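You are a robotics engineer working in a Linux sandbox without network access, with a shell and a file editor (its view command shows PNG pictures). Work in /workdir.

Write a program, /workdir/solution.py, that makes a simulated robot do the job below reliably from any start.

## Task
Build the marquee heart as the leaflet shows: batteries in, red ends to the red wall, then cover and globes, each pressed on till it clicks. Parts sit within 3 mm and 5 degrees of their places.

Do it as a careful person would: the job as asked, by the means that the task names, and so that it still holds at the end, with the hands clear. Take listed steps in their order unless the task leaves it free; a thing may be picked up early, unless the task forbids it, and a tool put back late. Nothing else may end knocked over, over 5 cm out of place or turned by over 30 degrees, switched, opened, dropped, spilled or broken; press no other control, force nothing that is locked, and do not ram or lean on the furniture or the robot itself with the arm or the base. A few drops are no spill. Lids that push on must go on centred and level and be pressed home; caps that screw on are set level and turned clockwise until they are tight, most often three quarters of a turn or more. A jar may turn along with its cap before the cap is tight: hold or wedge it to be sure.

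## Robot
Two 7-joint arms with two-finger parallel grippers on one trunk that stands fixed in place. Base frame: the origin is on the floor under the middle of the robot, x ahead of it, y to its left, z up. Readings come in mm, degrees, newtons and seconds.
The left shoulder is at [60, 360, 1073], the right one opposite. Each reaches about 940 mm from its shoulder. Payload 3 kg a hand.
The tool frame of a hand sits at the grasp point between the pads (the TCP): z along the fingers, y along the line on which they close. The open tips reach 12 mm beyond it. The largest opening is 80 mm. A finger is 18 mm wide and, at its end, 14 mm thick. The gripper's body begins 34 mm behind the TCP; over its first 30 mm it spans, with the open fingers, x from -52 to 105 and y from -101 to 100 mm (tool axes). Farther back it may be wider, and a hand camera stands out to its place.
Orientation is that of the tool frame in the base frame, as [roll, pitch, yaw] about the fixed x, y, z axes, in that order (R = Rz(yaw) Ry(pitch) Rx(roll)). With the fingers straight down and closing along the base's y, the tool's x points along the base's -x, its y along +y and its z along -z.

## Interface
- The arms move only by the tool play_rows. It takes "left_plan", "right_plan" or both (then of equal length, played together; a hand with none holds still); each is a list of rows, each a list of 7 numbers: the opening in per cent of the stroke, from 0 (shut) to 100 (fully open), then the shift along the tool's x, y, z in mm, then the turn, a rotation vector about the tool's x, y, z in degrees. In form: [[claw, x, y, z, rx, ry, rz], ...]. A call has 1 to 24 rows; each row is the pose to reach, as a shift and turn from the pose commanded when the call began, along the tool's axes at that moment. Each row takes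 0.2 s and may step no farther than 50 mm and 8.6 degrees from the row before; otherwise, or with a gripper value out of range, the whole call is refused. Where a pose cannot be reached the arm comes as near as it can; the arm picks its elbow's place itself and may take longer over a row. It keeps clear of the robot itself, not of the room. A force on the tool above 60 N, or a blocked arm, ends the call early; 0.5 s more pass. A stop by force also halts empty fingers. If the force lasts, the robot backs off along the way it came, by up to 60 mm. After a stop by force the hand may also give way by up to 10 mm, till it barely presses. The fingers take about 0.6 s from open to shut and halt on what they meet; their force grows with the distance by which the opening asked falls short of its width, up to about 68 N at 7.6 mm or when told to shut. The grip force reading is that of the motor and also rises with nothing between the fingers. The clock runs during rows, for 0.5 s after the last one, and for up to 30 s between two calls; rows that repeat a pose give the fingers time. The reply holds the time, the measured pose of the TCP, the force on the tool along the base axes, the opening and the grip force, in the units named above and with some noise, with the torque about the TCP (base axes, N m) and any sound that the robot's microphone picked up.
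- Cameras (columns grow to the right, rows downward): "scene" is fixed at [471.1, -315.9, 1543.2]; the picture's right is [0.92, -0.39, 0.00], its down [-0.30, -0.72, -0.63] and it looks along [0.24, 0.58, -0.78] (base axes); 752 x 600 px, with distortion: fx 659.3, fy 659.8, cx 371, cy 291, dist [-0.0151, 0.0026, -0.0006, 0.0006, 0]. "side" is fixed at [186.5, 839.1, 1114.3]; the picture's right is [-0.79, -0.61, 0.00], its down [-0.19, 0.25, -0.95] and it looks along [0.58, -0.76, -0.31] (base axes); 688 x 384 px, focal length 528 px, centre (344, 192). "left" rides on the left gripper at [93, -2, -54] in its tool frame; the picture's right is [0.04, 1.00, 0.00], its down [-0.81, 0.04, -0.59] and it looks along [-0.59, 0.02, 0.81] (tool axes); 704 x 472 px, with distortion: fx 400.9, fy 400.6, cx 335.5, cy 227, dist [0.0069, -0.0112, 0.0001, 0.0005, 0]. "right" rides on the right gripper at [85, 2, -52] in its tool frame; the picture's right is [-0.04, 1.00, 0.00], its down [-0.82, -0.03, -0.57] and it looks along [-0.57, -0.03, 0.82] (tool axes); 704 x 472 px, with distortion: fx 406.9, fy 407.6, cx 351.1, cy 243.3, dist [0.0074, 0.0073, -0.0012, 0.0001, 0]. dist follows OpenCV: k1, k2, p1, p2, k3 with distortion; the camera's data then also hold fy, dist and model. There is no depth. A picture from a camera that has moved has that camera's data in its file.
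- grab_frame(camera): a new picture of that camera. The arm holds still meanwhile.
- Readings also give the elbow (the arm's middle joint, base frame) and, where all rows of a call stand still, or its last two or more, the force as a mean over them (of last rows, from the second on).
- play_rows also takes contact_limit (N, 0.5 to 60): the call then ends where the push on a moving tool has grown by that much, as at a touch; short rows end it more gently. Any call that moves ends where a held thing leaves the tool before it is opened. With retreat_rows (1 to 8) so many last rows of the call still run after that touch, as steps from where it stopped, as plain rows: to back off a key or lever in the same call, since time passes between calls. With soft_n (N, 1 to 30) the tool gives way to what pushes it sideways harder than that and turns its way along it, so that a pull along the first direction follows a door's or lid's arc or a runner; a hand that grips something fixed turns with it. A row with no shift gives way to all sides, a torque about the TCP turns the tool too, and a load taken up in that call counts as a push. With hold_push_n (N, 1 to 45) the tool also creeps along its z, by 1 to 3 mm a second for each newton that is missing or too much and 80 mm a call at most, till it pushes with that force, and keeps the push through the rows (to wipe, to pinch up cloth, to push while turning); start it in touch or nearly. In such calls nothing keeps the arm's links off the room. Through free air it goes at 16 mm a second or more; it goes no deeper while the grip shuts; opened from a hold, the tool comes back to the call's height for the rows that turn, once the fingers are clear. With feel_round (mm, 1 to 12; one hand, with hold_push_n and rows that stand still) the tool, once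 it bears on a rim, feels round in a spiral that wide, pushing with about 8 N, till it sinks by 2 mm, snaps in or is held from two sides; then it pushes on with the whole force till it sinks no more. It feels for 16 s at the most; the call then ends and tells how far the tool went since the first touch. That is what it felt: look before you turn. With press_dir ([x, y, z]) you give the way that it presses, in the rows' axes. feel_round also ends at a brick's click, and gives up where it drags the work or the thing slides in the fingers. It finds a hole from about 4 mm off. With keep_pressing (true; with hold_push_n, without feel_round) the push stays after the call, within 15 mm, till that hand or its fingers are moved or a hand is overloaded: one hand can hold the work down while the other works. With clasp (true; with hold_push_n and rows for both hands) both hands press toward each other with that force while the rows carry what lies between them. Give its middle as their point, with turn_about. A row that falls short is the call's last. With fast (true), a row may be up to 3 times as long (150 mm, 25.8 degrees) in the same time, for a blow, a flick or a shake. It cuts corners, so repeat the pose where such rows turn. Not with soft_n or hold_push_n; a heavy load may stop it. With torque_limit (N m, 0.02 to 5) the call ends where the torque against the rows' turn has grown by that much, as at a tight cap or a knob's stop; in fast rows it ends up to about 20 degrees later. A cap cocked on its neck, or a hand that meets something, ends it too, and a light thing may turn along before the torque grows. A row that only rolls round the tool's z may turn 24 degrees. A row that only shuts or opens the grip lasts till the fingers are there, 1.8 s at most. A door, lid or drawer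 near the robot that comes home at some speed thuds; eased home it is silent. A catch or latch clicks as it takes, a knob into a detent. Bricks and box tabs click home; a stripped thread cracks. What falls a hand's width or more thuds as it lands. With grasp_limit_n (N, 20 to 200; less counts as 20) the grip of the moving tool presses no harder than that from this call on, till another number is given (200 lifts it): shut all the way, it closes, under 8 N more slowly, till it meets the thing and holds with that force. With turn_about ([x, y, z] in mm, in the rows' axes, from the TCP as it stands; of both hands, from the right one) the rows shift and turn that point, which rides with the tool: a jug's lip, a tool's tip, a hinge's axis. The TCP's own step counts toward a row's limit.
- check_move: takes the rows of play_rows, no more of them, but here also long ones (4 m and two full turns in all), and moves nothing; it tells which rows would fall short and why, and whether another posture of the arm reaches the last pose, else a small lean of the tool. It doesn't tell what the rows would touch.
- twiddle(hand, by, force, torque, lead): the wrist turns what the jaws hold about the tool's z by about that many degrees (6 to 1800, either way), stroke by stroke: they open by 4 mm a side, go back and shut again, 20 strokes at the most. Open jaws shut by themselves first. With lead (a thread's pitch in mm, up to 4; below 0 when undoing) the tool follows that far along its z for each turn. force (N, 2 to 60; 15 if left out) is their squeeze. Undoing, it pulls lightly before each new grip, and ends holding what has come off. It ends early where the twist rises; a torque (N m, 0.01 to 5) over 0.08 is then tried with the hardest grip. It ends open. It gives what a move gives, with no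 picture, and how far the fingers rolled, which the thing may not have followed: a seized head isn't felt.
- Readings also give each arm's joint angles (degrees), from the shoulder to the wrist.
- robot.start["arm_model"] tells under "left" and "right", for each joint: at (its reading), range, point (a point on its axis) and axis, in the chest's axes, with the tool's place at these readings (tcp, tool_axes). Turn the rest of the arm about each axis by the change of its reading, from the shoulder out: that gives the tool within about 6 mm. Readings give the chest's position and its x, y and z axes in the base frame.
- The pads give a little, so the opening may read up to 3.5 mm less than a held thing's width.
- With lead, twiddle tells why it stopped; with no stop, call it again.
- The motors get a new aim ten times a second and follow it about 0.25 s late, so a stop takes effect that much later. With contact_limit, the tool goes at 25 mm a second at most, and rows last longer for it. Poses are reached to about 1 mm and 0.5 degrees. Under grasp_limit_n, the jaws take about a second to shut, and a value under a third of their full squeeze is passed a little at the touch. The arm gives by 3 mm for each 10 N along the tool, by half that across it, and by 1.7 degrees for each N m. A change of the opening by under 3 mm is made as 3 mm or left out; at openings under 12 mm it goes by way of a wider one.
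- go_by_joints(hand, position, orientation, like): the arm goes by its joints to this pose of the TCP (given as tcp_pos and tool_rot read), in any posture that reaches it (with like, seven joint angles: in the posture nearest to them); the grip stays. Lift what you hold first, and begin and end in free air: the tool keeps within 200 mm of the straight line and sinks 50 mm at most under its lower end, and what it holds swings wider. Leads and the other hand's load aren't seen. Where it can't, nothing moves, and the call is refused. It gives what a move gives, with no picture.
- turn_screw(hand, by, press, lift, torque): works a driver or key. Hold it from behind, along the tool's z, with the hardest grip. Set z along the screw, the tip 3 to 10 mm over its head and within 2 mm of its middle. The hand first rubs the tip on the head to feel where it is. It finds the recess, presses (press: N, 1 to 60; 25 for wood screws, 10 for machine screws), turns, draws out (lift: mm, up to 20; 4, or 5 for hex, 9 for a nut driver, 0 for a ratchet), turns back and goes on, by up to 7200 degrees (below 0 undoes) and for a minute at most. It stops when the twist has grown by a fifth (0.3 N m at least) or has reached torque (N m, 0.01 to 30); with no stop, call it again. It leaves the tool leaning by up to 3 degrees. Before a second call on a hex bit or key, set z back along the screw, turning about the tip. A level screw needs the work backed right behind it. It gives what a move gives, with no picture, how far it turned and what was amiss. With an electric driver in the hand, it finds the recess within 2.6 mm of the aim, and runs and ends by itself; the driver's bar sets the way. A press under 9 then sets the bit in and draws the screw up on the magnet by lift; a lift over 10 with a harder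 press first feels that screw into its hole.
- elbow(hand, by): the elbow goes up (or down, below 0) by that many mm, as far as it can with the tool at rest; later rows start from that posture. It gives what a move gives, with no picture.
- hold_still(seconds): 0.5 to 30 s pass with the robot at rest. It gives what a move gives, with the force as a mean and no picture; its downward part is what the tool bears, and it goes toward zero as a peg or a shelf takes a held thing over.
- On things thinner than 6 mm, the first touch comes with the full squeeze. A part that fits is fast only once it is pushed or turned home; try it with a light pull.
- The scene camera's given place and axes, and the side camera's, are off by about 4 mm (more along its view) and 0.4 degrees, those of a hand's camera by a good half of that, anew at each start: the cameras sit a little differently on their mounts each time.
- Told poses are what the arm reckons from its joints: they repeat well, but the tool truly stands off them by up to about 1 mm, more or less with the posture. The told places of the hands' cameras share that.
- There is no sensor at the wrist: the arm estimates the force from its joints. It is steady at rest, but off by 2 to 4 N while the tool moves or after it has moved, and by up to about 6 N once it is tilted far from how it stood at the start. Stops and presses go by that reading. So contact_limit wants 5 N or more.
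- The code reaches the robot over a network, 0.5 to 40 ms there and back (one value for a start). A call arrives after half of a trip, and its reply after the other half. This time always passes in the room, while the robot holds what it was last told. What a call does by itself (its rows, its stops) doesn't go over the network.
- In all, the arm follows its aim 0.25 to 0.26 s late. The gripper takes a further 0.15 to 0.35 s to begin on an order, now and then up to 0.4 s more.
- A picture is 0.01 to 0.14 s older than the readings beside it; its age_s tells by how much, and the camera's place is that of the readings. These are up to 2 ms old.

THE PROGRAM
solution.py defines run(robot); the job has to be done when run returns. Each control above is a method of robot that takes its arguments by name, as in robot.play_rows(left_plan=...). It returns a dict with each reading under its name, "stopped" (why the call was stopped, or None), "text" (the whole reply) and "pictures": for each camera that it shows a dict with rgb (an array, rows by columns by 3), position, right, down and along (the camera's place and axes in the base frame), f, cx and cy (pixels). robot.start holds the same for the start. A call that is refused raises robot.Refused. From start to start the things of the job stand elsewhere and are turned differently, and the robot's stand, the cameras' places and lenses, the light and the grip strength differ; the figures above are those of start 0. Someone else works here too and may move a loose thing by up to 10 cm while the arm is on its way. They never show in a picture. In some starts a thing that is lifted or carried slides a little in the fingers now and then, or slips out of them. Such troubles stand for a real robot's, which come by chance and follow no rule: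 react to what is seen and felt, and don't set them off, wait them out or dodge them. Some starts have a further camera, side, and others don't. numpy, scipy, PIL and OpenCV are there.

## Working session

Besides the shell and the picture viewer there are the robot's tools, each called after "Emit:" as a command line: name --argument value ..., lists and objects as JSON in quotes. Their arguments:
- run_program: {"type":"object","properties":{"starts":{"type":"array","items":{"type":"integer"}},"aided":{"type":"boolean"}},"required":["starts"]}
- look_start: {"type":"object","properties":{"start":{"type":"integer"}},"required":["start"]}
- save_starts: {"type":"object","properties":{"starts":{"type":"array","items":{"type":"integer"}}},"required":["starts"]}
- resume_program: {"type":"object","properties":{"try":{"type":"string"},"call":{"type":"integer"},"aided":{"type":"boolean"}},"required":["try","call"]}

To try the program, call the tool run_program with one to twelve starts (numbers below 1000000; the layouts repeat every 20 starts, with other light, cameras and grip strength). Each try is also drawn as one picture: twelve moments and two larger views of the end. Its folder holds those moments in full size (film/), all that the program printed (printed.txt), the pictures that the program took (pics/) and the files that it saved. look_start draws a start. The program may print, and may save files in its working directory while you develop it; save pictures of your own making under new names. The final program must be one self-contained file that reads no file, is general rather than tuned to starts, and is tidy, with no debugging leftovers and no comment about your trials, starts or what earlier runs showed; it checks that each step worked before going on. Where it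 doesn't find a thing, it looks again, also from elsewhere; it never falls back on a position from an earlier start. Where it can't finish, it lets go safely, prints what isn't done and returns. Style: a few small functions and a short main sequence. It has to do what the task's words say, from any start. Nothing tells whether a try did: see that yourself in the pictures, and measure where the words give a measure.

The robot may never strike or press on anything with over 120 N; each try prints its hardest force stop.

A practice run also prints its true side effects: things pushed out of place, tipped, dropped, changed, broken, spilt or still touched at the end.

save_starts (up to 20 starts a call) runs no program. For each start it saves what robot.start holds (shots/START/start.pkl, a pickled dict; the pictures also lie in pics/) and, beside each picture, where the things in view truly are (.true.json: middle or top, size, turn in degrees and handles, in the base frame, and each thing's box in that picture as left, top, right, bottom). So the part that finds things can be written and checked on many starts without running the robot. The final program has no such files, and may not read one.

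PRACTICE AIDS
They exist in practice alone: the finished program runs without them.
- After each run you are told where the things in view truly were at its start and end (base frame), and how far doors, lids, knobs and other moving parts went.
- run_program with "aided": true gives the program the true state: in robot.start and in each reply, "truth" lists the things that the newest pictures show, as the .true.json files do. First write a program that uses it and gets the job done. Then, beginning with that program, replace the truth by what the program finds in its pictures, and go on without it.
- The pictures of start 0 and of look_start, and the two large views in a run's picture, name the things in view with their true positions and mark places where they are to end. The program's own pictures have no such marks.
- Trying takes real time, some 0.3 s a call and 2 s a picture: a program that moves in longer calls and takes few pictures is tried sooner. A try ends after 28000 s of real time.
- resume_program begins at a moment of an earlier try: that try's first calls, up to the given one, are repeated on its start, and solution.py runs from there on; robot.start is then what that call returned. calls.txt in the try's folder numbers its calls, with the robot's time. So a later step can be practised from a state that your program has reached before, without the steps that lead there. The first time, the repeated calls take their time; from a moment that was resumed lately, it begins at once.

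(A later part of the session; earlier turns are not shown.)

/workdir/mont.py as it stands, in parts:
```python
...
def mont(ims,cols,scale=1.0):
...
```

Emit:
run_program --starts '[280,281,282,283,284,285,286,287,292,295,297,299]'

```text
start 280: the program ran to its end; ended at 457 s after 392 calls; force stops 0; side effects: none; picture: runs/046_start280/film.png
truly, at the start (base frame, mm): battery middle [651.0, -70.0, 758.0], turned -105.0 degrees; battery middle [689.0, -80.0, 758.0], turned -105.0 degrees; battery cover middle [652.0, 427.0, 755.0], turned -7.0 degrees; white globe middle [777.0, 496.0, 769.0], turned 62.0 degrees; white globe middle [763.0, 438.0, 769.0], turned -82.0 degrees; white globe middle [777.0, 14.0, 769.0], turned 163.0 degrees; white globe middle [786.0, -44.0, 769.0], turned 25.0 degrees; gold globe middle [835.0, 24.0, 769.0], turned -42.0 degrees; gold globe middle [820.0, 425.0, 769.0], turned 6.0 degrees; gold globe middle [834.0, 482.0, 769.0], turned 127.0 degrees; gold globe middle [844.0, -34.0, 769.0], turned 17.0 degrees; battery rest middle [670.0, -75.0, 751.0], turned -105.0 degrees; globe holder middle [810.0, -10.0, 749.0], turned -80.0 degrees; pink mailer right front ear middle [511.0, 775.0, 745.0], turned to -0.0 degrees (shut 90.0, open 0.0); pink mailer front wall middle [501.0, 891.0, 745.0], turned to 0.0 degrees (shut 90.0, open 0.0); pink mailer right wall top middle [606.0, 735.0, 745.0], turned to 0.0 degrees (shut 90.0, open 0.0)
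truly, at the end (base frame, mm): battery middle [761.0, 162.0, 766.0], turned -27.0 degrees; battery middle [748.0, 138.0, 766.0], turned -28.0 degrees; battery cover middle [754.0, 150.0, 767.0], turned -27.0 degrees; white globe middle [858.0, 128.0, 778.0], turned 29.0 degrees; white globe middle [677.0, 223.0, 778.0], turned -96.0 degrees; white globe middle [780.0, 199.0, 778.0], turned -139.0 degrees; white globe middle [716.0, 76.0, 778.0], turned 30.0 degrees; gold globe middle [789.0, 97.0, 778.0], turned -54.0 degrees; gold globe middle [848.0, 194.0, 778.0], turned -8.0 degrees; gold globe middle [737.0, 252.0, 778.0], turned 99.0 degrees; gold globe middle [691.0, 148.0, 778.0], turned 19.0 degrees; sugar tin middle [671.0, 598.0, 754.0], turned -85.0 degrees; pink mailer right inner wall middle [609.0, 698.0, 745.0], turned to 0.0 degrees (shut 90.0, open 0.0); pink mailer right outer wall middle [603.0, 771.0, 745.0], turned to -0.0 degrees (shut 90.0, open 0.0); pink mailer right front ear middle [511.0, 775.0, 745.0], turned to -0.0 degrees (shut 90.0, open 0.0)
truly, parts that move: pink mailer right front ear turns from 90 (shut) to 0 (open) degrees: -0 at the start, -0 to -0 on the way, -0 at the end; pink mailer front wall turns from 90 (shut) to 0 (open) degrees: 0 at the start, 0 to 0 on the way, 0 at the end; pink mailer right wall top turns from 90 (shut) to 0 (open) degrees: 0 at the start, 0 to 0 on the way, 0 at the end; pink mailer right inner wall turns from 90 (shut) to 0 (open) degrees: 0 at the start, 0 to 0 on the way, 0 at the end; pink mailer right outer wall turns from 90 (shut) to 0 (open) degrees: -0 at the start, -0 to -0 on the way, -0 at the end; pink mailer right back ear turns from 90 (shut) to 0 (open) degrees: 0 at the start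, 0 to 0 on the way, 0 at the end; pink mailer right lid wing turns from 90 (shut) to 0 (open) degrees: 0 at the start, 0 to 0 on the way, 0 at the end
Done: all 11 parts have clicked home.

start 281: the program ran to its end; ended at 424 s after 380 calls; force stops 0; side effects: none; picture: runs/046_start281/film.png
truly, at the start (base frame, mm): battery middle [606.0, -99.0, 760.0], turned 81.0 degrees; battery middle [565.0, -93.0, 760.0], turned 81.0 degrees; battery cover middle [592.0, 401.0, 756.0], turned 18.0 degrees; white globe middle [790.0, -88.0, 770.0], turned -12.0 degrees; white globe middle [776.0, -29.0, 770.0], turned 22.0 degrees; white globe middle [776.0, 434.0, 770.0], turned -153.0 degrees; white globe middle [717.0, -43.0, 770.0], turned -107.0 degrees; gold globe middle [802.0, 379.0, 770.0], turned 56.0 degrees; gold globe middle [731.0, -102.0, 770.0], turned 121.0 degrees; gold globe middle [747.0, 353.0, 770.0], turned -30.0 degrees; gold globe middle [721.0, 408.0, 770.0], turned -95.0 degrees; battery rest middle [586.0, -96.0, 752.0], turned 81.0 degrees; globe holder middle [754.0, -66.0, 751.0], turned -76.0 degrees; globe holder middle [762.0, 393.0, 751.0], turned -65.0 degrees; marquee heart middle [727.0, 126.0, 758.0], turned -31.0 degrees; sugar tin middle [626.0, 633.0, 754.0], turned -113.0 degrees
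truly, at the end (base frame, mm): battery middle [733.0, 145.0, 767.0], turned -32.0 degrees; battery middle [718.0, 121.0, 767.0], turned -31.0 degrees; battery cover middle [726.0, 133.0, 768.0], turned -32.0 degrees; white globe middle [681.0, 60.0, 780.0], turned -12.0 degrees; white globe middle [756.0, 181.0, 780.0], turned 81.0 degrees; white globe middle [831.0, 103.0, 780.0], turned -169.0 degrees; white globe middle [651.0, 213.0, 780.0], turned -93.0 degrees; gold globe middle [757.0, 76.0, 780.0], turned 25.0 degrees; gold globe middle [825.0, 172.0, 780.0], turned 134.0 degrees; gold globe middle [716.0, 239.0, 780.0], turned -46.0 degrees; gold globe middle [661.0, 135.0, 780.0], turned -110.0 degrees; sugar tin middle [626.0, 633.0, 754.0], turned -113.0 degrees; pink mailer right inner wall middle [520.0, 667.0, 746.0], turned to 0.0 degrees (shut 90.0, open 0.0); pink mailer right wall top middle [538.0, 699.0, 746.0], turned to 0.0 degrees (shut 90.0, open 0.0); pink mailer right back ear middle [641.0, 695.0, 746.0], turned to 0.0 degrees (shut 90.0, open 0.0); pink mailer right outer wall middle [556.0, 731.0, 746.0], turned to -0.0 degrees (shut 90.0, open 0.0)
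truly, parts that move: pink mailer right inner wall turns from 90 (shut) to 0 (open) degrees: 0 at the start, 0 to 0 on the way, 0 at the end; pink mailer right wall top turns from 90 (shut) to 0 (open) degrees: 0 at the start, 0 to 0 on the way, 0 at the end; pink mailer right back ear turns from 90 (shut) to 0 (open) degrees: 0 at the start, 0 to 0 on the way, 0 at the end; pink mailer right outer wall turns from 90 (shut) to 0 (open) degrees: -0 at the start, -0 to -0 on the way, -0 at the end; pink mailer right lid wing turns from 90 (shut) to 0 (open) degrees: 0 at the start, 0 to 0 on the way, 0 at the end; pink mailer tuck flap turns from 90 (shut) to 0 (open) degrees: -0 at the start, -0 to -0 on the way, -0 at the end
Done: all 11 parts have clicked home.

start 282: the program ran to its end; ended at 463 s after 391 calls; force stops 0; side effects: none; picture: runs/046_start282/film.png
truly, at the start (base frame, mm): battery middle [808.0, -447.0, 755.0], turned 134.0 degrees; battery middle [778.0, -476.0, 755.0], turned 134.0 degrees; battery cover middle [661.0, 55.0, 752.0], turned 174.0 degrees; white globe middle [793.0, 76.0, 766.0], turned -89.0 degrees; white globe middle [702.0, -412.0, 766.0], turned 117.0 degrees; white globe middle [839.0, 37.0, 766.0], turned 146.0 degrees; white globe middle [638.0, -468.0, 766.0], turned 64.0 degrees; gold globe middle [642.0, -408.0, 766.0], turned -120.0 degrees; gold globe middle [800.0, -9.0, 766.0], turned 109.0 degrees; gold globe middle [698.0, -472.0, 766.0], turned -48.0 degrees; gold globe middle [754.0, 30.0, 766.0], turned 30.0 degrees; globe holder middle [670.0, -440.0, 746.0], turned -94.0 degrees; pink mailer right front ear middle [715.0, 567.0, 742.0], turned to -0.0 degrees (shut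 90.0, open 0.0); pink mailer right inner wall middle [702.0, 444.0, 742.0], turned to 0.0 degrees (shut 90.0, open 0.0); pink mailer right wall top middle [731.0, 466.0, 742.0], turned to 0.0 degrees (shut 90.0, open 0.0); pink mailer right outer wall middle [761.0, 488.0, 742.0], turned to -0.0 degrees (shut 90.0, open 0.0)
truly, at the end (base frame, mm): battery middle [769.0, -221.0, 763.0], turned -93.0 degrees; battery middle [741.0, -220.0, 764.0], turned -93.0 degrees; battery cover middle [755.0, -221.0, 764.0], turned 86.0 degrees; white globe middle [812.0, -224.0, 776.0], turned -136.0 degrees; white globe middle [778.0, -327.0, 776.0], turned 115.0 degrees; white globe middle [669.0, -216.0, 776.0], turned 142.0 degrees; white globe middle [790.0, -117.0, 776.0], turned 91.0 degrees; gold globe middle [844.0, -161.0, 776.0], turned -108.0 degrees; gold globe middle [720.0, -275.0, 776.0], turned 76.0 degrees; gold globe middle [726.0, -162.0, 776.0], turned -22.0 degrees; gold globe middle [836.0, -290.0, 776.0], turned 12.0 degrees; globe holder middle [670.0, -440.0, 746.0], turned -94.0 degrees; pink mailer right front ear middle [715.0, 567.0, 742.0], turned to -0.0 degrees (shut 90.0, open 0.0); pink mailer right inner wall middle [702.0, 444.0, 742.0], turned to 0.0 degrees (shut 90.0, open 0.0); pink mailer right outer wall middle [761.0, 488.0, 742.0], turned to -0.0 degrees (shut 90.0, open 0.0)
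truly, parts that move: pink mailer right front ear turns from 90 (shut) to 0 (open) degrees: -0 at the start, -0 to -0 on the way, -0 at the end; pink mailer right inner wall turns from 90 (shut) to 0 (open) degrees: 0 at the start, 0 to 0 on the way, 0 at the end; pink mailer right wall top turns from 90 (shut) to 0 (open) degrees: 0 at the start, 0 to 0 on the way, 0 at the end; pink mailer right outer wall turns from 90 (shut) to 0 (open) degrees: -0 at the start, -0 to -0 on the way, -0 at the end; pink mailer right back ear turns from 90 (shut) to 0 (open) degrees: 0 at the start, 0 to 0 on the way, 0 at the end; pink mailer right lid wing turns from 90 (shut) to 0 (open) degrees: 0 at the start, 0 to 0 on the way, 0 at the end
cover: the part has moved
Done: all 11 parts have clicked home.

start 283: the program ran to its end; ended at 575 s after 495 calls; force stops 0; side effects: none; picture: runs/046_start283/film.png
truly, at the start (base frame, mm): battery middle [626.0, 328.0, 762.0], turned -103.0 degrees; battery middle [666.0, 318.0, 762.0], turned -103.0 degrees; battery cover middle [699.0, -162.0, 759.0], turned -68.0 degrees; white globe middle [834.0, -84.0, 773.0], turned 58.0 degrees; white globe middle [749.0, 378.0, 773.0], turned -158.0 degrees; white globe middle [861.0, -139.0, 773.0], turned 84.0 degrees; white globe middle [732.0, 437.0, 773.0], turned -3.0 degrees; gold globe middle [779.0, -111.0, 773.0], turned 57.0 degrees; gold globe middle [806.0, -166.0, 773.0], turned 145.0 degrees; gold globe middle [807.0, 394.0, 773.0], turned -153.0 degrees; gold globe middle [791.0, 453.0, 773.0], turned 43.0 degrees; battery rest middle [645.0, 323.0, 755.0], turned -103.0 degrees; sugar tin middle [688.0, 537.0, 757.0], turned -143.0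 degrees; globe holder middle [770.0, 415.0, 753.0], turned -75.0 degrees
truly, at the end (base frame, mm): battery middle [726.0, 95.0, 770.0], turned -48.0 degrees; battery middle [705.0, 76.0, 770.0], turned -48.0 degrees; battery cover middle [715.0, 86.0, 771.0], turned -48.0 degrees; white globe middle [651.0, 28.0, 783.0], turned 70.0 degrees; white globe middle [808.0, 26.0, 783.0], turned 169.0 degrees; white globe middle [666.0, 185.0, 783.0], turned 98.0 degrees; white globe middle [758.0, 124.0, 783.0], turned -6.0 degrees; gold globe middle [653.0, 106.0, 783.0], turned 74.0 degrees; gold globe middle [729.0, 21.0, 783.0], turned 172.0 degrees; gold globe middle [823.0, 95.0, 783.0], turned -171.0 degrees; gold globe middle [736.0, 191.0, 783.0], turned 24.0 degrees; pink mailer right front ear middle [576.0, 655.0, 749.0], turned to -0.0 degrees (shut 90.0, open 0.0); sugar tin middle [688.0, 537.0, 757.0], turned -143.0 degrees; pink mailer right inner wall middle [690.0, 608.0, 749.0], turned to 0.0 degrees (shut 90.0, open 0.0); pink mailer right wall top middle [678.0, 642.0, 749.0], turned to 0.0 degrees (shut 90.0, open 0.0); pink mailer right outer wall middle [665.0, 677.0, 749.0], turned to -0.0 degrees (shut 90.0, open 0.0)
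truly, parts that move: pink mailer right inner wall turns from 90 (shut) to 0 (open) degrees: 0 at the start, 0 to 0 on the way, 0 at the end; pink mailer right front ear turns from 90 (shut) to 0 (open) degrees: -0 at the start, -0 to -0 on the way, -0 at the end; pink mailer right wall top turns from 90 (shut) to 0 (open) degrees: 0 at the start, 0 to 0 on the way, 0 at the end; pink mailer right outer wall turns from 90 (shut) to 0 (open) degrees: -0 at the start, -0 to -0 on the way, -0 at the end
Done: all 11 parts have clicked home.

start 284: the program ran to its end; ended at 507 s after 439 calls; force stops 0; side effects: none; picture: runs/046_start284/film.png
truly, at the start (base frame, mm): battery middle [618.0, 28.0, 745.0], turned -137.0 degrees; battery middle [645.0, -1.0, 745.0], turned -137.0 degrees; battery cover middle [485.0, -454.0, 741.0], turned 81.0 degrees; white globe middle [748.0, 53.0, 755.0], turned -92.0 degrees; white globe middle [760.0, -4.0, 755.0], turned -25.0 degrees; white globe middle [806.0, 65.0, 755.0], turned -39.0 degrees; white globe middle [817.0, 7.0, 755.0], turned -91.0 degrees; gold globe middle [632.0, -410.0, 755.0], turned 20.0 degrees; gold globe middle [634.0, -468.0, 755.0], turned 17.0 degrees; gold globe middle [691.0, -408.0, 755.0], turned -31.0 degrees; gold globe middle [693.0, -466.0, 755.0], turned -35.0 degrees; battery rest middle [631.0, 14.0, 738.0], turned -137.0 degrees; globe holder middle [783.0, 30.0, 736.0], turned -79.0 degrees; marquee heart middle [668.0, -207.0, 743.0], turned -55.0 degrees
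truly, at the end (base frame, mm): battery middle [662.0, -210.0, 752.0], turned -55.0 degrees; battery middle [685.0, -194.0, 752.0], turned -55.0 degrees; battery cover middle [674.0, -202.0, 753.0], turned -55.0 degrees; white globe middle [719.0, -171.0, 765.0], turned -102.0 degrees; white globe middle [755.0, -270.0, 765.0], turned -50.0 degrees; white globe middle [638.0, -102.0, 765.0], turned -65.0 degrees; white globe middle [605.0, -250.0, 765.0], turned -101.0 degrees; gold globe middle [617.0, -175.0, 765.0], turned 42.0 degrees; gold globe middle [679.0, -265.0, 765.0], turned -8.0 degrees; gold globe middle [777.0, -206.0, 765.0], turned -26.0 degrees; gold globe middle [705.0, -104.0, 765.0], turned -12.0 degrees; globe holder middle [662.0, -438.0, 736.0], turned -88.0 degrees; pink mailer left front ear middle [714.0, 514.0, 732.0], turned to -0.0 degrees (shut 90.0, open 0.0); pink mailer left inner wall middle [746.0, 634.0, 732.0], turned to -0.0 degrees (shut 90.0, open 0.0)
truly, parts that move: pink mailer front wall turns from 90 (shut) to 0 (open) degrees: 0 at the start, 0 to 0 on the way, 0 at the end; pink mailer left front ear turns from 90 (shut) to 0 (open) degrees: -0 at the start, -0 to -0 on the way, -0 at the end; pink mailer left inner wall turns from 90 (shut) to 0 (open) degrees: -0 at the start, -0 to -0 on the way, -0 at the end; pink mailer left wall top turns from 90 (shut) to 0 (open) degrees: -0 at the start, -0 to -0 on the way, -0 at the end; pink mailer right front ear turns from 90 (shut) to 0 (open) degrees: -0 at the start, -0 to -0 on the way, -0 at the end; pink mailer left outer wall turns from 90 (shut) to 0 (open) degrees: -0 at the start, -0 to -0 on the way, -0 at the end; pink mailer right inner wall turns from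 90 (shut) to 0 (open) degrees: 0 at the start, 0 to 0 on the way, 0 at the end
Done: all 11 parts have clicked home.

start 285: the program ran to its end; ended at 454 s after 389 calls; force stops 0; side effects: none; picture: runs/046_start285/film.png
truly, at the start (base frame, mm): battery middle [620.0, 169.0, 751.0], turned -124.0 degrees; battery middle [653.0, 146.0, 751.0], turned -124.0 degrees; battery cover middle [774.0, -361.0, 748.0], turned -71.0 degrees; white globe middle [792.0, 229.0, 762.0], turned 173.0 degrees; white globe middle [660.0, -312.0, 762.0], turned -141.0 degrees; white globe middle [599.0, -313.0, 762.0], turned 72.0 degrees; white globe middle [800.0, 143.0, 762.0], turned -123.0 degrees; gold globe middle [598.0, -252.0, 762.0], turned 71.0 degrees; gold globe middle [839.0, 190.0, 762.0], turned 131.0 degrees; gold globe middle [659.0, -251.0, 762.0], turned -50.0 degrees; gold globe middle [754.0, 182.0, 762.0], turned -30.0 degrees; globe holder middle [629.0, -282.0, 742.0], turned -89.0 degrees; battery rest middle [636.0, 158.0, 744.0], turned -124.0 degrees; marquee heart middle [740.0, -62.0, 750.0], turned -153.0 degrees; globe holder middle [796.0, 186.0, 742.0], turned -130.0 degrees; sugar tin middle [778.0, 329.0, 746.0], turned -117.0 degrees
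truly, at the end (base frame, mm): battery middle [734.0, -54.0, 759.0], turned -154.0 degrees; battery middle [747.0, -79.0, 759.0], turned -153.0 degrees; battery cover middle [741.0, -67.0, 760.0], turned 27.0 degrees; white globe middle [660.0, -140.0, 772.0], turned 154.0 degrees; white globe middle [766.0, -117.0, 772.0], turned -174.0 degrees; white globe middle [848.0, -46.0, 772.0], turned 99.0 degrees; white globe middle [702.0, 10.0, 772.0], turned -143.0 degrees; gold globe middle [721.0, -172.0, 772.0], turned 68.0 degrees; gold globe middle [676.0, -63.0, 772.0], turned 112.0 degrees; gold globe middle [836.0, -114.0, 772.0], turned -54.0 degrees; gold globe middle [777.0, -13.0, 772.0], turned -19.0 degrees; pink mailer front wall middle [767.0, 579.0, 738.0], turned to 0.0 degrees (shut 90.0, open 0.0)
truly, parts that move: pink mailer right front ear turns from 90 (shut) to 0 (open) degrees: -0 at the start, -0 to -0 on the way, -0 at the end; pink mailer front wall turns from 90 (shut) to 0 (open) degrees: 0 at the start, 0 to 0 on the way, 0 at the end; pink mailer left front ear turns from 90 (shut) to 0 (open) degrees: -0 at the start, -0 to -0 on the way, -0 at the end; pink mailer right inner wall turns from 90 (shut) to 0 (open) degrees: 0 at the start, 0 to 0 on the way, 0 at the end
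Done: all 11 parts have clicked home.

start 286: the program ran to its end; ended at 630 s after 537 calls; force stops 0; side effects: none; picture: runs/046_start286/film.png
truly, at the start (base frame, mm): battery middle [643.0, 212.0, 756.0], turned 87.0 degrees; battery middle [683.0, 210.0, 756.0], turned 87.0 degrees; battery cover middle [604.0, -250.0, 753.0], turned 110.0 degrees; white globe middle [713.0, -267.0, 767.0], turned 174.0 degrees; white globe middle [793.0, 197.0, 767.0], turned -111.0 degrees; white globe middle [849.0, 261.0, 767.0], turned 113.0 degrees; white globe middle [790.0, -230.0, 767.0], turned -121.0 degrees; gold globe middle [733.0, -210.0, 767.0], turned 142.0 degrees; gold globe middle [789.0, 257.0, 767.0], turned -91.0 degrees; gold globe middle [853.0, 202.0, 767.0], turned 156.0 degrees; gold globe middle [770.0, -287.0, 767.0], turned 6.0 degrees; battery rest middle [663.0, 211.0, 749.0], turned -93.0 degrees; globe holder middle [752.0, -249.0, 748.0], turned -109.0 degrees; globe holder middle [821.0, 229.0, 748.0], turned -85.0 degrees
truly, at the end (base frame, mm): battery middle [779.0, 18.0, 765.0], turned -99.0 degrees; battery middle [751.0, 22.0, 764.0], turned -100.0 degrees; battery cover middle [765.0, 20.0, 765.0], turned 81.0 degrees; white globe middle [681.0, 34.0, 777.0], turned -165.0 degrees; white globe middle [820.0, 11.0, 777.0], turned -134.0 degrees; white globe middle [811.0, 119.0, 777.0], turned 89.0 degrees; white globe middle [777.0, -88.0, 777.0], turned -100.0 degrees; gold globe middle [838.0, -57.0, 777.0], turned 162.0 degrees; gold globe middle [743.0, 81.0, 777.0], turned -106.0 degrees; gold globe middle [859.0, 69.0, 777.0], turned 117.0 degrees; gold globe middle [724.0,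 -30.0, 777.0], turned 26.0 degrees; pink mailer right inner wall middle [615.0, 644.0, 743.0], turned to 0.0 degrees (shut 90.0, open 0.0); pink mailer right outer wall middle [676.0, 683.0, 743.0], turned to -0.0 degrees (shut 90.0, open 0.0); pink mailer right back ear middle [735.0, 613.0, 743.0], turned to 0.0 degrees (shut 90.0, open 0.0); pink mailer right front ear middle [636.0, 766.0, 743.0], turned to -0.0 degrees (shut 90.0, open 0.0)
truly, parts that move: pink mailer right lid wing turns from 90 (shut) to 0 (open) degrees: 0 at the start, 0 to 0 on the way, 0 at the end; pink mailer right back ear turns from 90 (shut) to 0 (open) degrees: 0 at the start, 0 to 0 on the way, 0 at the end; pink mailer right inner wall turns from 90 (shut) to 0 (open) degrees: 0 at the start, 0 to 0 on the way, 0 at the end; pink mailer right outer wall turns from 90 (shut) to 0 (open) degrees: -0 at the start, -0 to -0 on the way, -0 at the end; pink mailer right front ear turns from 90 (shut) to 0 (open) degrees: -0 at the start, -0 to -0 on the way, -0 at the end; pink mailer right wall top turns from 90 (shut) to 0 (open) degrees: 0 at the start, 0 to 0 on the way, 0 at the end; pink mailer tuck flap turns from 90 (shut) to 0 (open) degrees: -0 at the start, -0 to -0 on the way, -0 at the end
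Done: all 11 parts have clicked home.

start 287: the program ran to its end; ended at 633 s after 530 calls; force stops 0; side effects: none; picture: runs/046_start287/film.png
truly, at the start (base frame, mm): battery middle [621.0, -112.0, 748.0], turned 140.0 degrees; battery middle [595.0, -143.0, 748.0], turned 140.0 degrees; battery cover middle [632.0, 308.0, 744.0], turned 172.0 degrees; white globe middle [807.0, -133.0, 758.0], turned -36.0 degrees; white globe middle [816.0, 324.0, 758.0], turned 126.0 degrees; white globe middle [737.0, -182.0, 758.0], turned -77.0 degrees; white globe middle [796.0, -193.0, 758.0], turned -15.0 degrees; gold globe middle [748.0, -122.0, 758.0], turned 51.0 degrees; gold globe middle [824.0, 384.0, 758.0], turned -141.0 degrees; gold globe middle [764.0, 391.0, 758.0], turned 106.0 degrees; gold globe middle [756.0, 332.0, 758.0], turned -153.0 degrees; battery rest middle [608.0, -127.0, 741.0], turned 140.0 degrees; globe holder middle [772.0, -157.0, 739.0], turned -101.0 degrees; pink mailer right front ear middle [561.0, 831.0, 734.0], turned to -0.0 degrees (shut 90.0, open 0.0); pink mailer right inner wall middle [593.0, 712.0, 734.0], turned to 0.0 degrees (shut 90.0, open 0.0); pink mailer right wall top middle [612.0, 742.0, 734.0], turned to 0.0 degrees (shut 90.0, open 0.0)
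truly, at the end (base frame, mm): battery middle [761.0, 125.0, 756.0], turned -109.0 degrees; battery middle [788.0, 116.0, 756.0], turned -110.0 degrees; battery cover middle [775.0, 121.0, 756.0], turned 70.0 degrees; white globe middle [694.0, 150.0, 769.0], turned -12.0 degrees; white globe middle [838.0, 210.0, 769.0], turned 106.0 degrees; white globe middle [828.0, 101.0, 769.0], turned -38.0 degrees; white globe middle [766.0, 12.0, 769.0], turned -5.0 degrees; gold globe middle [725.0, 78.0, 769.0], turned 75.0 degrees; gold globe middle [763.0, 185.0, 769.0], turned -175.0 degrees; gold globe middle [876.0, 152.0, 769.0], turned 105.0 degrees; gold globe middle [832.0, 31.0, 769.0], turned 172.0 degrees; sugar tin middle [686.0, 538.0, 743.0], turned 44.0 degrees; pink mailer right inner wall middle [593.0, 712.0, 734.0], turned to 0.0 degrees (shut 90.0, open 0.0); pink mailer right wall top middle [612.0, 742.0, 734.0], turned to 0.0 degrees (shut 90.0, open 0.0)
truly, parts that move: pink mailer right front ear turns from 90 (shut) to 0 (open) degrees: -0 at the start, -0 to -0 on the way, -0 at the end; pink mailer right inner wall turns from 90 (shut) to 0 (open) degrees: 0 at the start, 0 to 0 on the way, 0 at the end; pink mailer right wall top turns from 90 (shut) to 0 (open) degrees: 0 at the start, 0 to 0 on the way, 0 at the end; pink mailer right lid wing turns from 90 (shut) to 0 (open) degrees: 0 at the start, 0 to 0 on the way, 0 at the end
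Done: all 11 parts have clicked home.

start 292: the program ran to its end; ended at 668 s after 535 calls; force stops 0; side effects: none; picture: runs/046_start292/film.png
truly, at the start (base frame, mm): battery middle [649.0, -235.0, 748.0], turned 110.0 degrees; battery middle [610.0, -249.0, 748.0], turned 110.0 degrees; battery cover middle [604.0, 215.0, 744.0], turned 25.0 degrees; white globe middle [826.0, -273.0, 759.0], turned 148.0 degrees; white globe middle [805.0, 176.0, 759.0], turned 105.0 degrees; white globe middle [853.0, 249.0, 759.0], turned -12.0 degrees; white globe middle [866.0, 188.0, 759.0], turned 51.0 degrees; gold globe middle [793.0, 236.0, 759.0], turned 170.0 degrees; gold globe middle [768.0, -294.0, 759.0], turned -173.0 degrees; gold globe middle [806.0, -215.0, 759.0], turned -44.0 degrees; gold globe middle [747.0, -235.0, 759.0], turned 61.0 degrees; battery rest middle [630.0, -242.0, 740.0], turned 110.0 degrees; globe holder middle [787.0, -254.0, 739.0], turned -70.0 degrees; marquee heart middle [702.0, -32.0, 746.0], turned -101.0 degrees; globe holder middle [829.0, 212.0, 739.0], turned -79.0 degrees; sugar tin middle [691.0, 460.0, 743.0], turned -38.0 degrees
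truly, at the end (base frame, mm): battery middle [692.0, -29.0, 756.0], turned -102.0 degrees; battery middle [720.0, -35.0, 756.0], turned -102.0 degrees; battery cover middle [706.0, -32.0, 757.0], turned 78.0 degrees; white globe middle [714.0, -144.0, 769.0], turned 167.0 degrees; white globe middle [620.0, -15.0, 769.0], turned 79.0 degrees; white globe middle [757.0, 67.0, 769.0], turned -24.0 degrees; white globe middle [763.0, -44.0, 769.0], turned 25.0 degrees; gold globe middle [804.0, 15.0, 769.0], turned 158.0 degrees; gold globe middle [778.0, -114.0, 769.0], turned -154.0 degrees; gold globe middle [662.0, -82.0, 769.0], turned -44.0 degrees; gold globe middle [685.0, 31.0, 769.0], turned 64.0 degrees; pink mailer right wall top middle [580.0, 542.0, 734.0], turned to 0.0 degrees (shut 90.0, open 0.0); pink mailer right outer wall middle [603.0, 570.0, 734.0], turned to -0.0 degrees (shut 90.0, open 0.0); pink mailer right inner wall middle [556.0, 514.0, 734.0], turned to 0.0 degrees (shut 90.0, open 0.0); pink mailer right front ear middle [541.0, 637.0, 734.0], turned to -0.0 degrees (shut 90.0, open 0.0); pink mailer right back ear middle [680.0, 519.0, 734.0], turned to 0.0 degrees (shut 90.0, open 0.0)
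truly, parts that move: pink mailer right inner wall turns from 90 (shut) to 0 (open) degrees: 0 at the start, 0 to 0 on the way, 0 at the end; pink mailer right wall top turns from 90 (shut) to 0 (open) degrees: 0 at the start, 0 to 0 on the way, 0 at the end; pink mailer right back ear turns from 90 (shut) to 0 (open) degrees: 0 at the start, 0 to 0 on the way, 0 at the end; pink mailer right lid wing turns from 90 (shut) to 0 (open) degrees: 0 at the start, 0 to 0 on the way, 0 at the end; pink mailer right outer wall turns from 90 (shut) to 0 (open) degrees: -0 at the start, -0 to -0 on the way, -0 at the end; pink mailer right front ear turns from 90 (shut) to 0 (open) degrees: -0 at the start, -0 to -0 on the way, -0 at the end; pink mailer tuck flap turns from 90 (shut) to 0 (open) degrees: -0 at the start, -0 to -0 on the way, -0 at the end
cover: the part is no longer there
Done: all 11 parts have clicked home.

start 295: the program ran to its end; ended at 468 s after 401 calls; force stops 0; side effects: none; picture: runs/046_start295/film.png
truly, at the start (base frame, mm): battery middle [646.0, 302.0, 764.0], turned -115.0 degrees; battery middle [684.0, 284.0, 764.0], turned -115.0 degrees; battery cover middle [572.0, -213.0, 760.0], turned 126.0 degrees; white globe middle [782.0, 298.0, 775.0], turned -106.0 degrees; white globe middle [753.0, -192.0, 775.0], turned 42.0 degrees; white globe middle [746.0, -253.0, 775.0], turned -7.0 degrees; white globe middle [839.0, 233.0, 775.0], turned -69.0 degrees; gold globe middle [692.0, -185.0, 775.0], turned 172.0 degrees; gold globe middle [778.0, 237.0, 775.0], turned -142.0 degrees; gold globe middle [685.0, -246.0, 775.0], turned 112.0 degrees; gold globe middle [843.0, 294.0, 775.0], turned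 -136.0 degrees; battery rest middle [664.0, 294.0, 757.0], turned -115.0 degrees; sugar tin middle [778.0, 442.0, 759.0], turned -63.0 degrees; globe holder middle [719.0, -219.0, 755.0], turned -97.0 degrees; globe holder middle [811.0, 266.0, 755.0], turned -94.0 degrees; marquee heart middle [718.0, 71.0, 762.0], turned -147.0 degrees
truly, at the end (base frame, mm): battery middle [727.0, 57.0, 772.0], turned -148.0 degrees; battery middle [711.0, 81.0, 772.0], turned -148.0 degrees; battery cover middle [719.0, 69.0, 773.0], turned -147.0 degrees; white globe middle [825.0, 102.0, 785.0], turned -102.0 degrees; white globe middle [672.0, 142.0, 785.0], turned 61.0 degrees; white globe middle [645.0, -14.0, 785.0], turned 6.0 degrees; white globe middle [750.0, 20.0, 785.0], turned -96.0 degrees; gold globe middle [653.0, 65.0, 785.0], turned -156.0 degrees; gold globe middle [750.0, 127.0, 785.0], turned -124.0 degrees; gold globe middle [710.0, -39.0, 785.0], turned 130.0 degrees; gold globe middle [821.0, 31.0, 785.0], turned -164.0 degrees; pink mailer front wall middle [726.0, 720.0, 750.0], turned to 0.0 degrees (shut 90.0, open 0.0); sugar tin middle [778.0, 442.0, 759.0], turned -63.0 degrees
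truly, parts that move: pink mailer front wall turns from 90 (shut) to 0 (open) degrees: 0 at the start, 0 to 0 on the way, 0 at the end; pink mailer right front ear turns from 90 (shut) to 0 (open) degrees: -0 at the start, -0 to -0 on the way, -0 at the end; pink mailer right inner wall turns from 90 (shut) to 0 (open) degrees: 0 at the start, 0 to 0 on the way, 0 at the end
Done: all 11 parts have clicked home.

start 297: the program ran to its end; ended at 461 s after 408 calls; force stops 0; side effects: none; picture: runs/046_start297/film.png
truly, at the start (base frame, mm): battery middle [545.0, -314.0, 753.0], turned 87.0 degrees; battery middle [586.0, -316.0, 753.0], turned 87.0 degrees; battery cover middle [685.0, 92.0, 750.0], turned 156.0 degrees; white globe middle [681.0, -422.0, 764.0], turned 20.0 degrees; white globe middle [818.0, 48.0, 764.0], turned 172.0 degrees; white globe middle [837.0, 106.0, 764.0], turned -170.0 degrees; white globe middle [631.0, -388.0, 764.0], turned 150.0 degrees; gold globe middle [779.0, 125.0, 764.0], turned 38.0 degrees; gold globe middle [666.0, -338.0, 764.0], turned 88.0 degrees; gold globe middle [716.0, -373.0, 764.0], turned 141.0 degrees; gold globe middle [760.0, 67.0, 764.0], turned -170.0 degrees; battery rest middle [566.0, -316.0, 746.0], turned -93.0 degrees; globe holder middle [674.0, -380.0, 744.0], turned -125.0 degrees; globe holder middle [798.0, 86.0, 744.0], turned -108.0 degrees; sugar tin middle [827.0, 346.0, 748.0], turned -135.0 degrees; pink mailer right front ear middle [784.0, 470.0, 740.0], turned to -0.0 degrees (shut 90.0, open 0.0)
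truly, at the end (base frame, mm): battery middle [769.0, -168.0, 761.0], turned -114.0 degrees; battery middle [795.0, -180.0, 761.0], turned -115.0 degrees; battery cover middle [782.0, -174.0, 762.0], turned 65.0 degrees; white globe middle [763.0, -282.0, 774.0], turned 40.0 degrees; white globe middle [854.0, -91.0, 774.0], turned 162.0 degrees; white globe middle [704.0, -137.0, 774.0], turned 179.0 degrees; white globe middle [833.0, -198.0, 774.0], turned 155.0 degrees; gold globe middle [777.0, -109.0, 774.0], turned 12.0 degrees; gold globe middle [831.0, -269.0, 774.0], turned 93.0 degrees; gold globe middle [728.0, -211.0, 774.0], turned 161.0 degrees; gold globe middle [886.0, -152.0, 774.0], turned 179.0 degrees; pink mailer front wall middle [750.0, 581.0, 740.0], turned to 0.0 degrees (shut 90.0, open 0.0); globe holder middle [674.0, -380.0, 744.0], turned -125.0 degrees
truly, parts that move: pink mailer right front ear turns from 90 (shut) to 0 (open) degrees: -0 at the start, -0 to -0 on the way, -0 at the end; pink mailer front wall turns from 90 (shut) to 0 (open) degrees: 0 at the start, 0 to 0 on the way, 0 at the end; pink mailer left front ear turns from 90 (shut) to 0 (open) degrees: -0 at the start, -0 to -0 on the way, -0 at the end; pink mailer right inner wall turns from 90 (shut) to 0 (open) degrees: 0 at the start, 0 to 0 on the way, 0 at the end
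Done: all 11 parts have clicked home.

start 299: the program ran to its end; ended at 623 s after 524 calls; force stops 0; side effects: none; picture: runs/046_start299/film.png
truly, at the start (base frame, mm): battery middle [641.0, 141.0, 753.0], turned -104.0 degrees; battery middle [680.0, 131.0, 753.0], turned -104.0 degrees; battery cover middle [671.0, -286.0, 749.0], turned 103.0 degrees; white globe middle [762.0, -300.0, 763.0], turned -84.0 degrees; white globe middle [803.0, 89.0, 763.0], turned -114.0 degrees; white globe middle [862.0, 100.0, 763.0], turned 67.0 degrees; white globe middle [739.0, -356.0, 763.0], turned 1.0 degrees; gold globe middle [792.0, 148.0, 763.0], turned 123.0 degrees; gold globe middle [794.0, -379.0, 763.0], turned -180.0 degrees; gold globe middle [817.0, -323.0, 763.0], turned -125.0 degrees; gold globe middle [851.0, 159.0, 763.0], turned -91.0 degrees; battery rest middle [660.0, 136.0, 746.0], turned -104.0 degrees; globe holder middle [778.0, -340.0, 744.0], turned -112.0 degrees; globe holder middle [827.0, 124.0, 744.0], turned -79.0 degrees
truly, at the end (base frame, mm): battery middle [756.0, -28.0, 761.0], turned -129.0 degrees; battery middle [778.0, -46.0, 761.0], turned -128.0 degrees; battery cover middle [767.0, -37.0, 761.0], turned 51.0 degrees; white globe middle [724.0, -137.0, 773.0], turned -63.0 degrees; white globe middle [701.0, 16.0, 773.0], turned -92.0 degrees; white globe middle [855.0, 26.0, 773.0], turned 43.0 degrees; white globe middle [811.0, -72.0, 773.0], turned 7.0 degrees; gold globe middle [777.0, 27.0, 773.0], turned 84.0 degrees; gold globe middle [873.0, -40.0, 773.0], turned -144.0 degrees; gold globe middle [793.0, -140.0, 773.0], turned -103.0 degrees; gold globe middle [707.0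, -61.0, 773.0], turned -114.0 degrees; pink mailer right inner wall middle [767.0, 548.0, 740.0], turned to 0.0 degrees (shut 90.0, open 0.0)
truly, parts that move: pink mailer right inner wall turns from 90 (shut) to 0 (open) degrees: 0 at the start, 0 to 0 on the way, 0 at the end; pink mailer right wall top turns from 90 (shut) to 0 (open) degrees: 0 at the start, 0 to 0 on the way, 0 at the end; pink mailer right lid wing turns from 90 (shut) to 0 (open) degrees: 0 at the start, 0 to 0 on the way, 0 at the end
Done: all 11 parts have clicked home.
```

```bash
cd /workdir && md5sum solution.py tmp/final_run046.py && wc -l solution.py && ls -d runs/046_* && cat mont.py | head -40 && ls runs/046_*280*/ && ls runs/046_*280*/film
```

```text
114138d2a46e7a5d5c8bc395351eda1b  solution.py
114138d2a46e7a5d5c8bc395351eda1b  tmp/final_run046.py
1184 solution.py
runs/046_start280
runs/046_start281
runs/046_start282
runs/046_start283
runs/046_start284
runs/046_start285
runs/046_start286
runs/046_start287
runs/046_start292
runs/046_start295
runs/046_start297
runs/046_start299
import cv2,numpy as np,sys
def mont(ims,cols,scale=1.0):
    ims=[cv2.resize(i,None,fx=scale,fy=scale,interpolation=cv2.INTER_AREA if scale<1 else cv2.INTER_CUBIC) for i in ims]
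    h=max(i.shape[0] for i in ims);w=max(i.shape[1] for i in ims)
    rows=(len(ims)+cols-1)//cols
    o=np.zeros((rows*h,cols*w,3),np.uint8)
    for k,i in enumerate(ims):
        if i.ndim==2: i=np.dstack([i]*3)
        o[k//cols*h:k//cols*h+i.shape[0],k%cols*w:k%cols*w+i.shape[1]]=i
    return o
if __name__=='__main__':
    cv2.imwrite(sys.argv[1],mont([cv2.imread(f) for f in sys.argv[4:]],int(sys.argv[2]),float(sys.argv[3])))
calls.txt
film
film.png
pics
printed.txt
solution.py
00_0s.png
01_24s.png
02_55s.png
03_76s.png
04_98s.png
05_124s.png
06_157s.png
07_198s.png
08_248s.png
09_307s.png
10_380s.png
11_457s.png
```

```bash
cd /workdir && for d in runs/046_*; do if [ -d "$d" ]; then echo "== $d"; cat $d/printed.txt | tail -6; fi; done
```

```text
== runs/046_start280
Done: all 11 parts have clicked home.
== runs/046_start281
Done: all 11 parts have clicked home.
== runs/046_start282
cover: the part has moved
Done: all 11 parts have clicked home.
== runs/046_start283
Done: all 11 parts have clicked home.
== runs/046_start284
Done: all 11 parts have clicked home.
== runs/046_start285
Done: all 11 parts have clicked home.
== runs/046_start286
Done: all 11 parts have clicked home.
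== runs/046_start287
Done: all 11 parts have clicked home.
== runs/046_start292
cover: the part is no longer there
Done: all 11 parts have clicked home.
== runs/046_start295
Done: all 11 parts have clicked home.
== runs/046_start297
Done: all 11 parts have clicked home.
== runs/046_start299
Done: all 11 parts have clicked home.
```

```bash
cd /workdir && python3 - <<'E'
import glob,cv2
from mont import mont
ims=[]
for d in sorted(glob.glob('runs/046_*')):
    f=sorted(glob.glob(d+'/film/*.png'))[-1]
    i=cv2.imread(f); print(f,i.shape, sorted(glob.glob(d+'/pics/*.png'))[-2:])
    cv2.putText(i,d[-3:],(8,30),0,1,(0,0,255),2)
    ims.append(i)
cv2.imwrite('tmp/a.png',mont(ims,4,0.66))
E
for d in runs/046_*; do md5sum $d/solution.py; done | cut -c1-32 | sort | uniq -c
```

```text
runs/046_start280/film/11_457s.png (400, 640, 3) ['runs/046_start280/pics/417_right.png', 'runs/046_start280/pics/422_right.png']
runs/046_start281/film/11_424s.png (400, 640, 3) ['runs/046_start281/pics/404_left.png', 'runs/046_start281/pics/409_left.png']
runs/046_start282/film/11_463s.png (400, 640, 3) ['runs/046_start282/pics/419_right.png', 'runs/046_start282/pics/423_right.png']
runs/046_start283/film/11_575s.png (400, 640, 3) ['runs/046_start283/pics/517_right.png', 'runs/046_start283/pics/532_right.png']
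runs/046_start284/film/11_507s.png (400, 640, 3) ['runs/046_start284/pics/466_right.png', 'runs/046_start284/pics/472_right.png']
runs/046_start285/film/11_454s.png (400, 640, 3) ['runs/046_start285/pics/420_left.png', 'runs/046_start285/pics/423_left.png']
runs/046_start286/film/11_630s.png (400, 640, 3) ['runs/046_start286/pics/560_left.png', 'runs/046_start286/pics/573_left.png']
runs/046_start287/film/11_633s.png (400, 640, 3) ['runs/046_start287/pics/551_left.png', 'runs/046_start287/pics/566_left.png']
runs/046_start292/film/11_668s.png (400, 640, 3) ['runs/046_start292/pics/557_right.png', 'runs/046_start292/pics/571_right.png']
runs/046_start295/film/11_468s.png (400, 640, 3) ['runs/046_start295/pics/429_left.png', 'runs/046_start295/pics/432_left.png']
runs/046_start297/film/11_461s.png (400, 640, 3) ['runs/046_start297/pics/436_left.png', 'runs/046_start297/pics/441_left.png']
runs/046_start299/film/11_623s.png (400, 640, 3) ['runs/046_start299/pics/547_left.png', 'runs/046_start299/pics/561_left.png']
     12 114138d2a46e7a5d5c8bc395351eda1b
```

View /workdir/tmp/a.png

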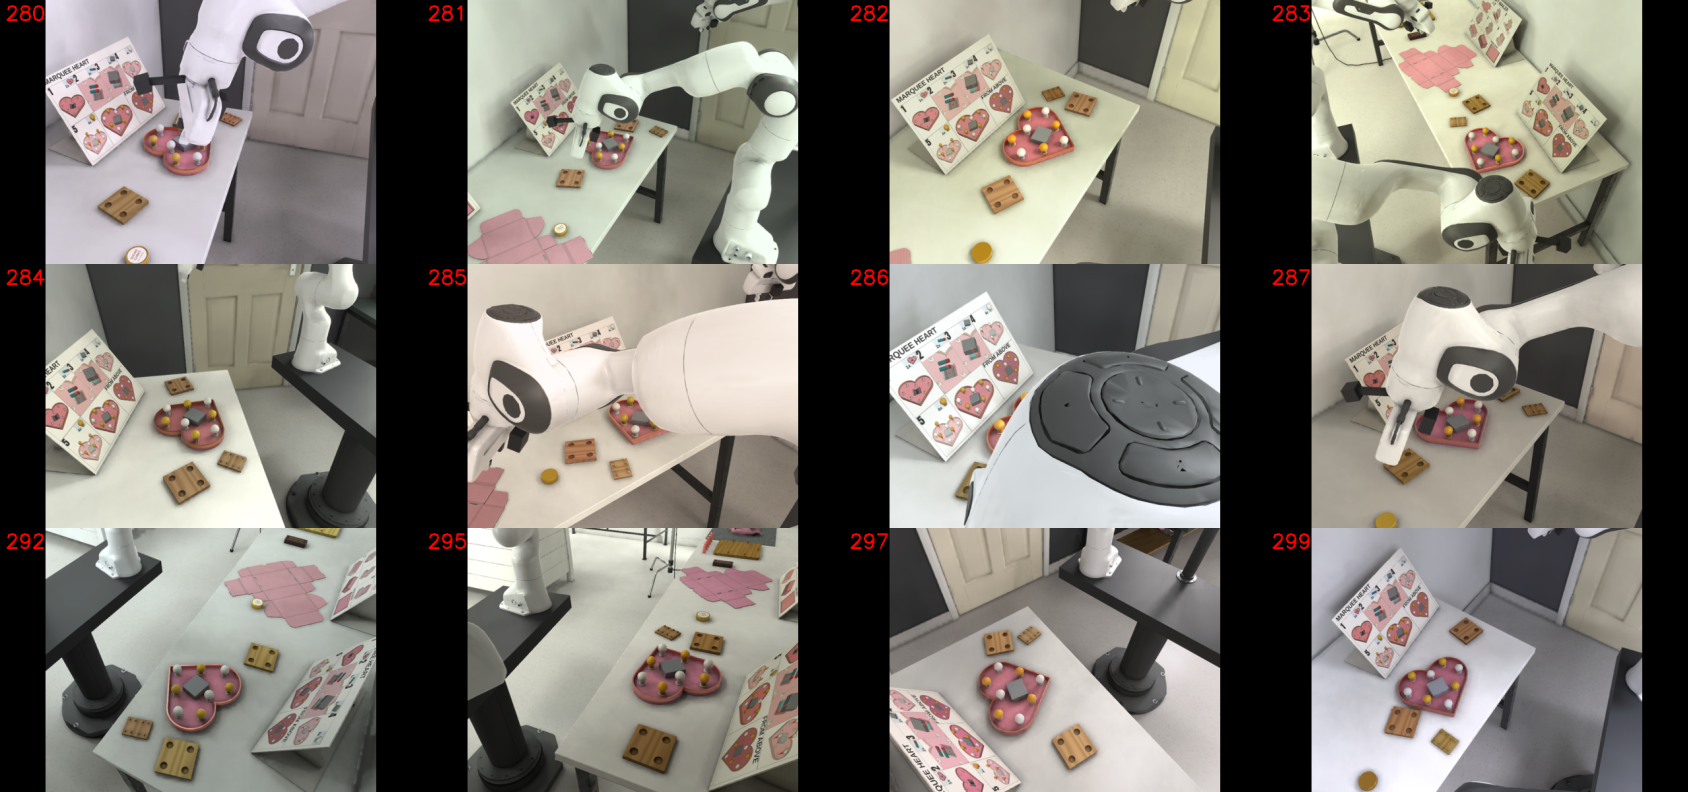

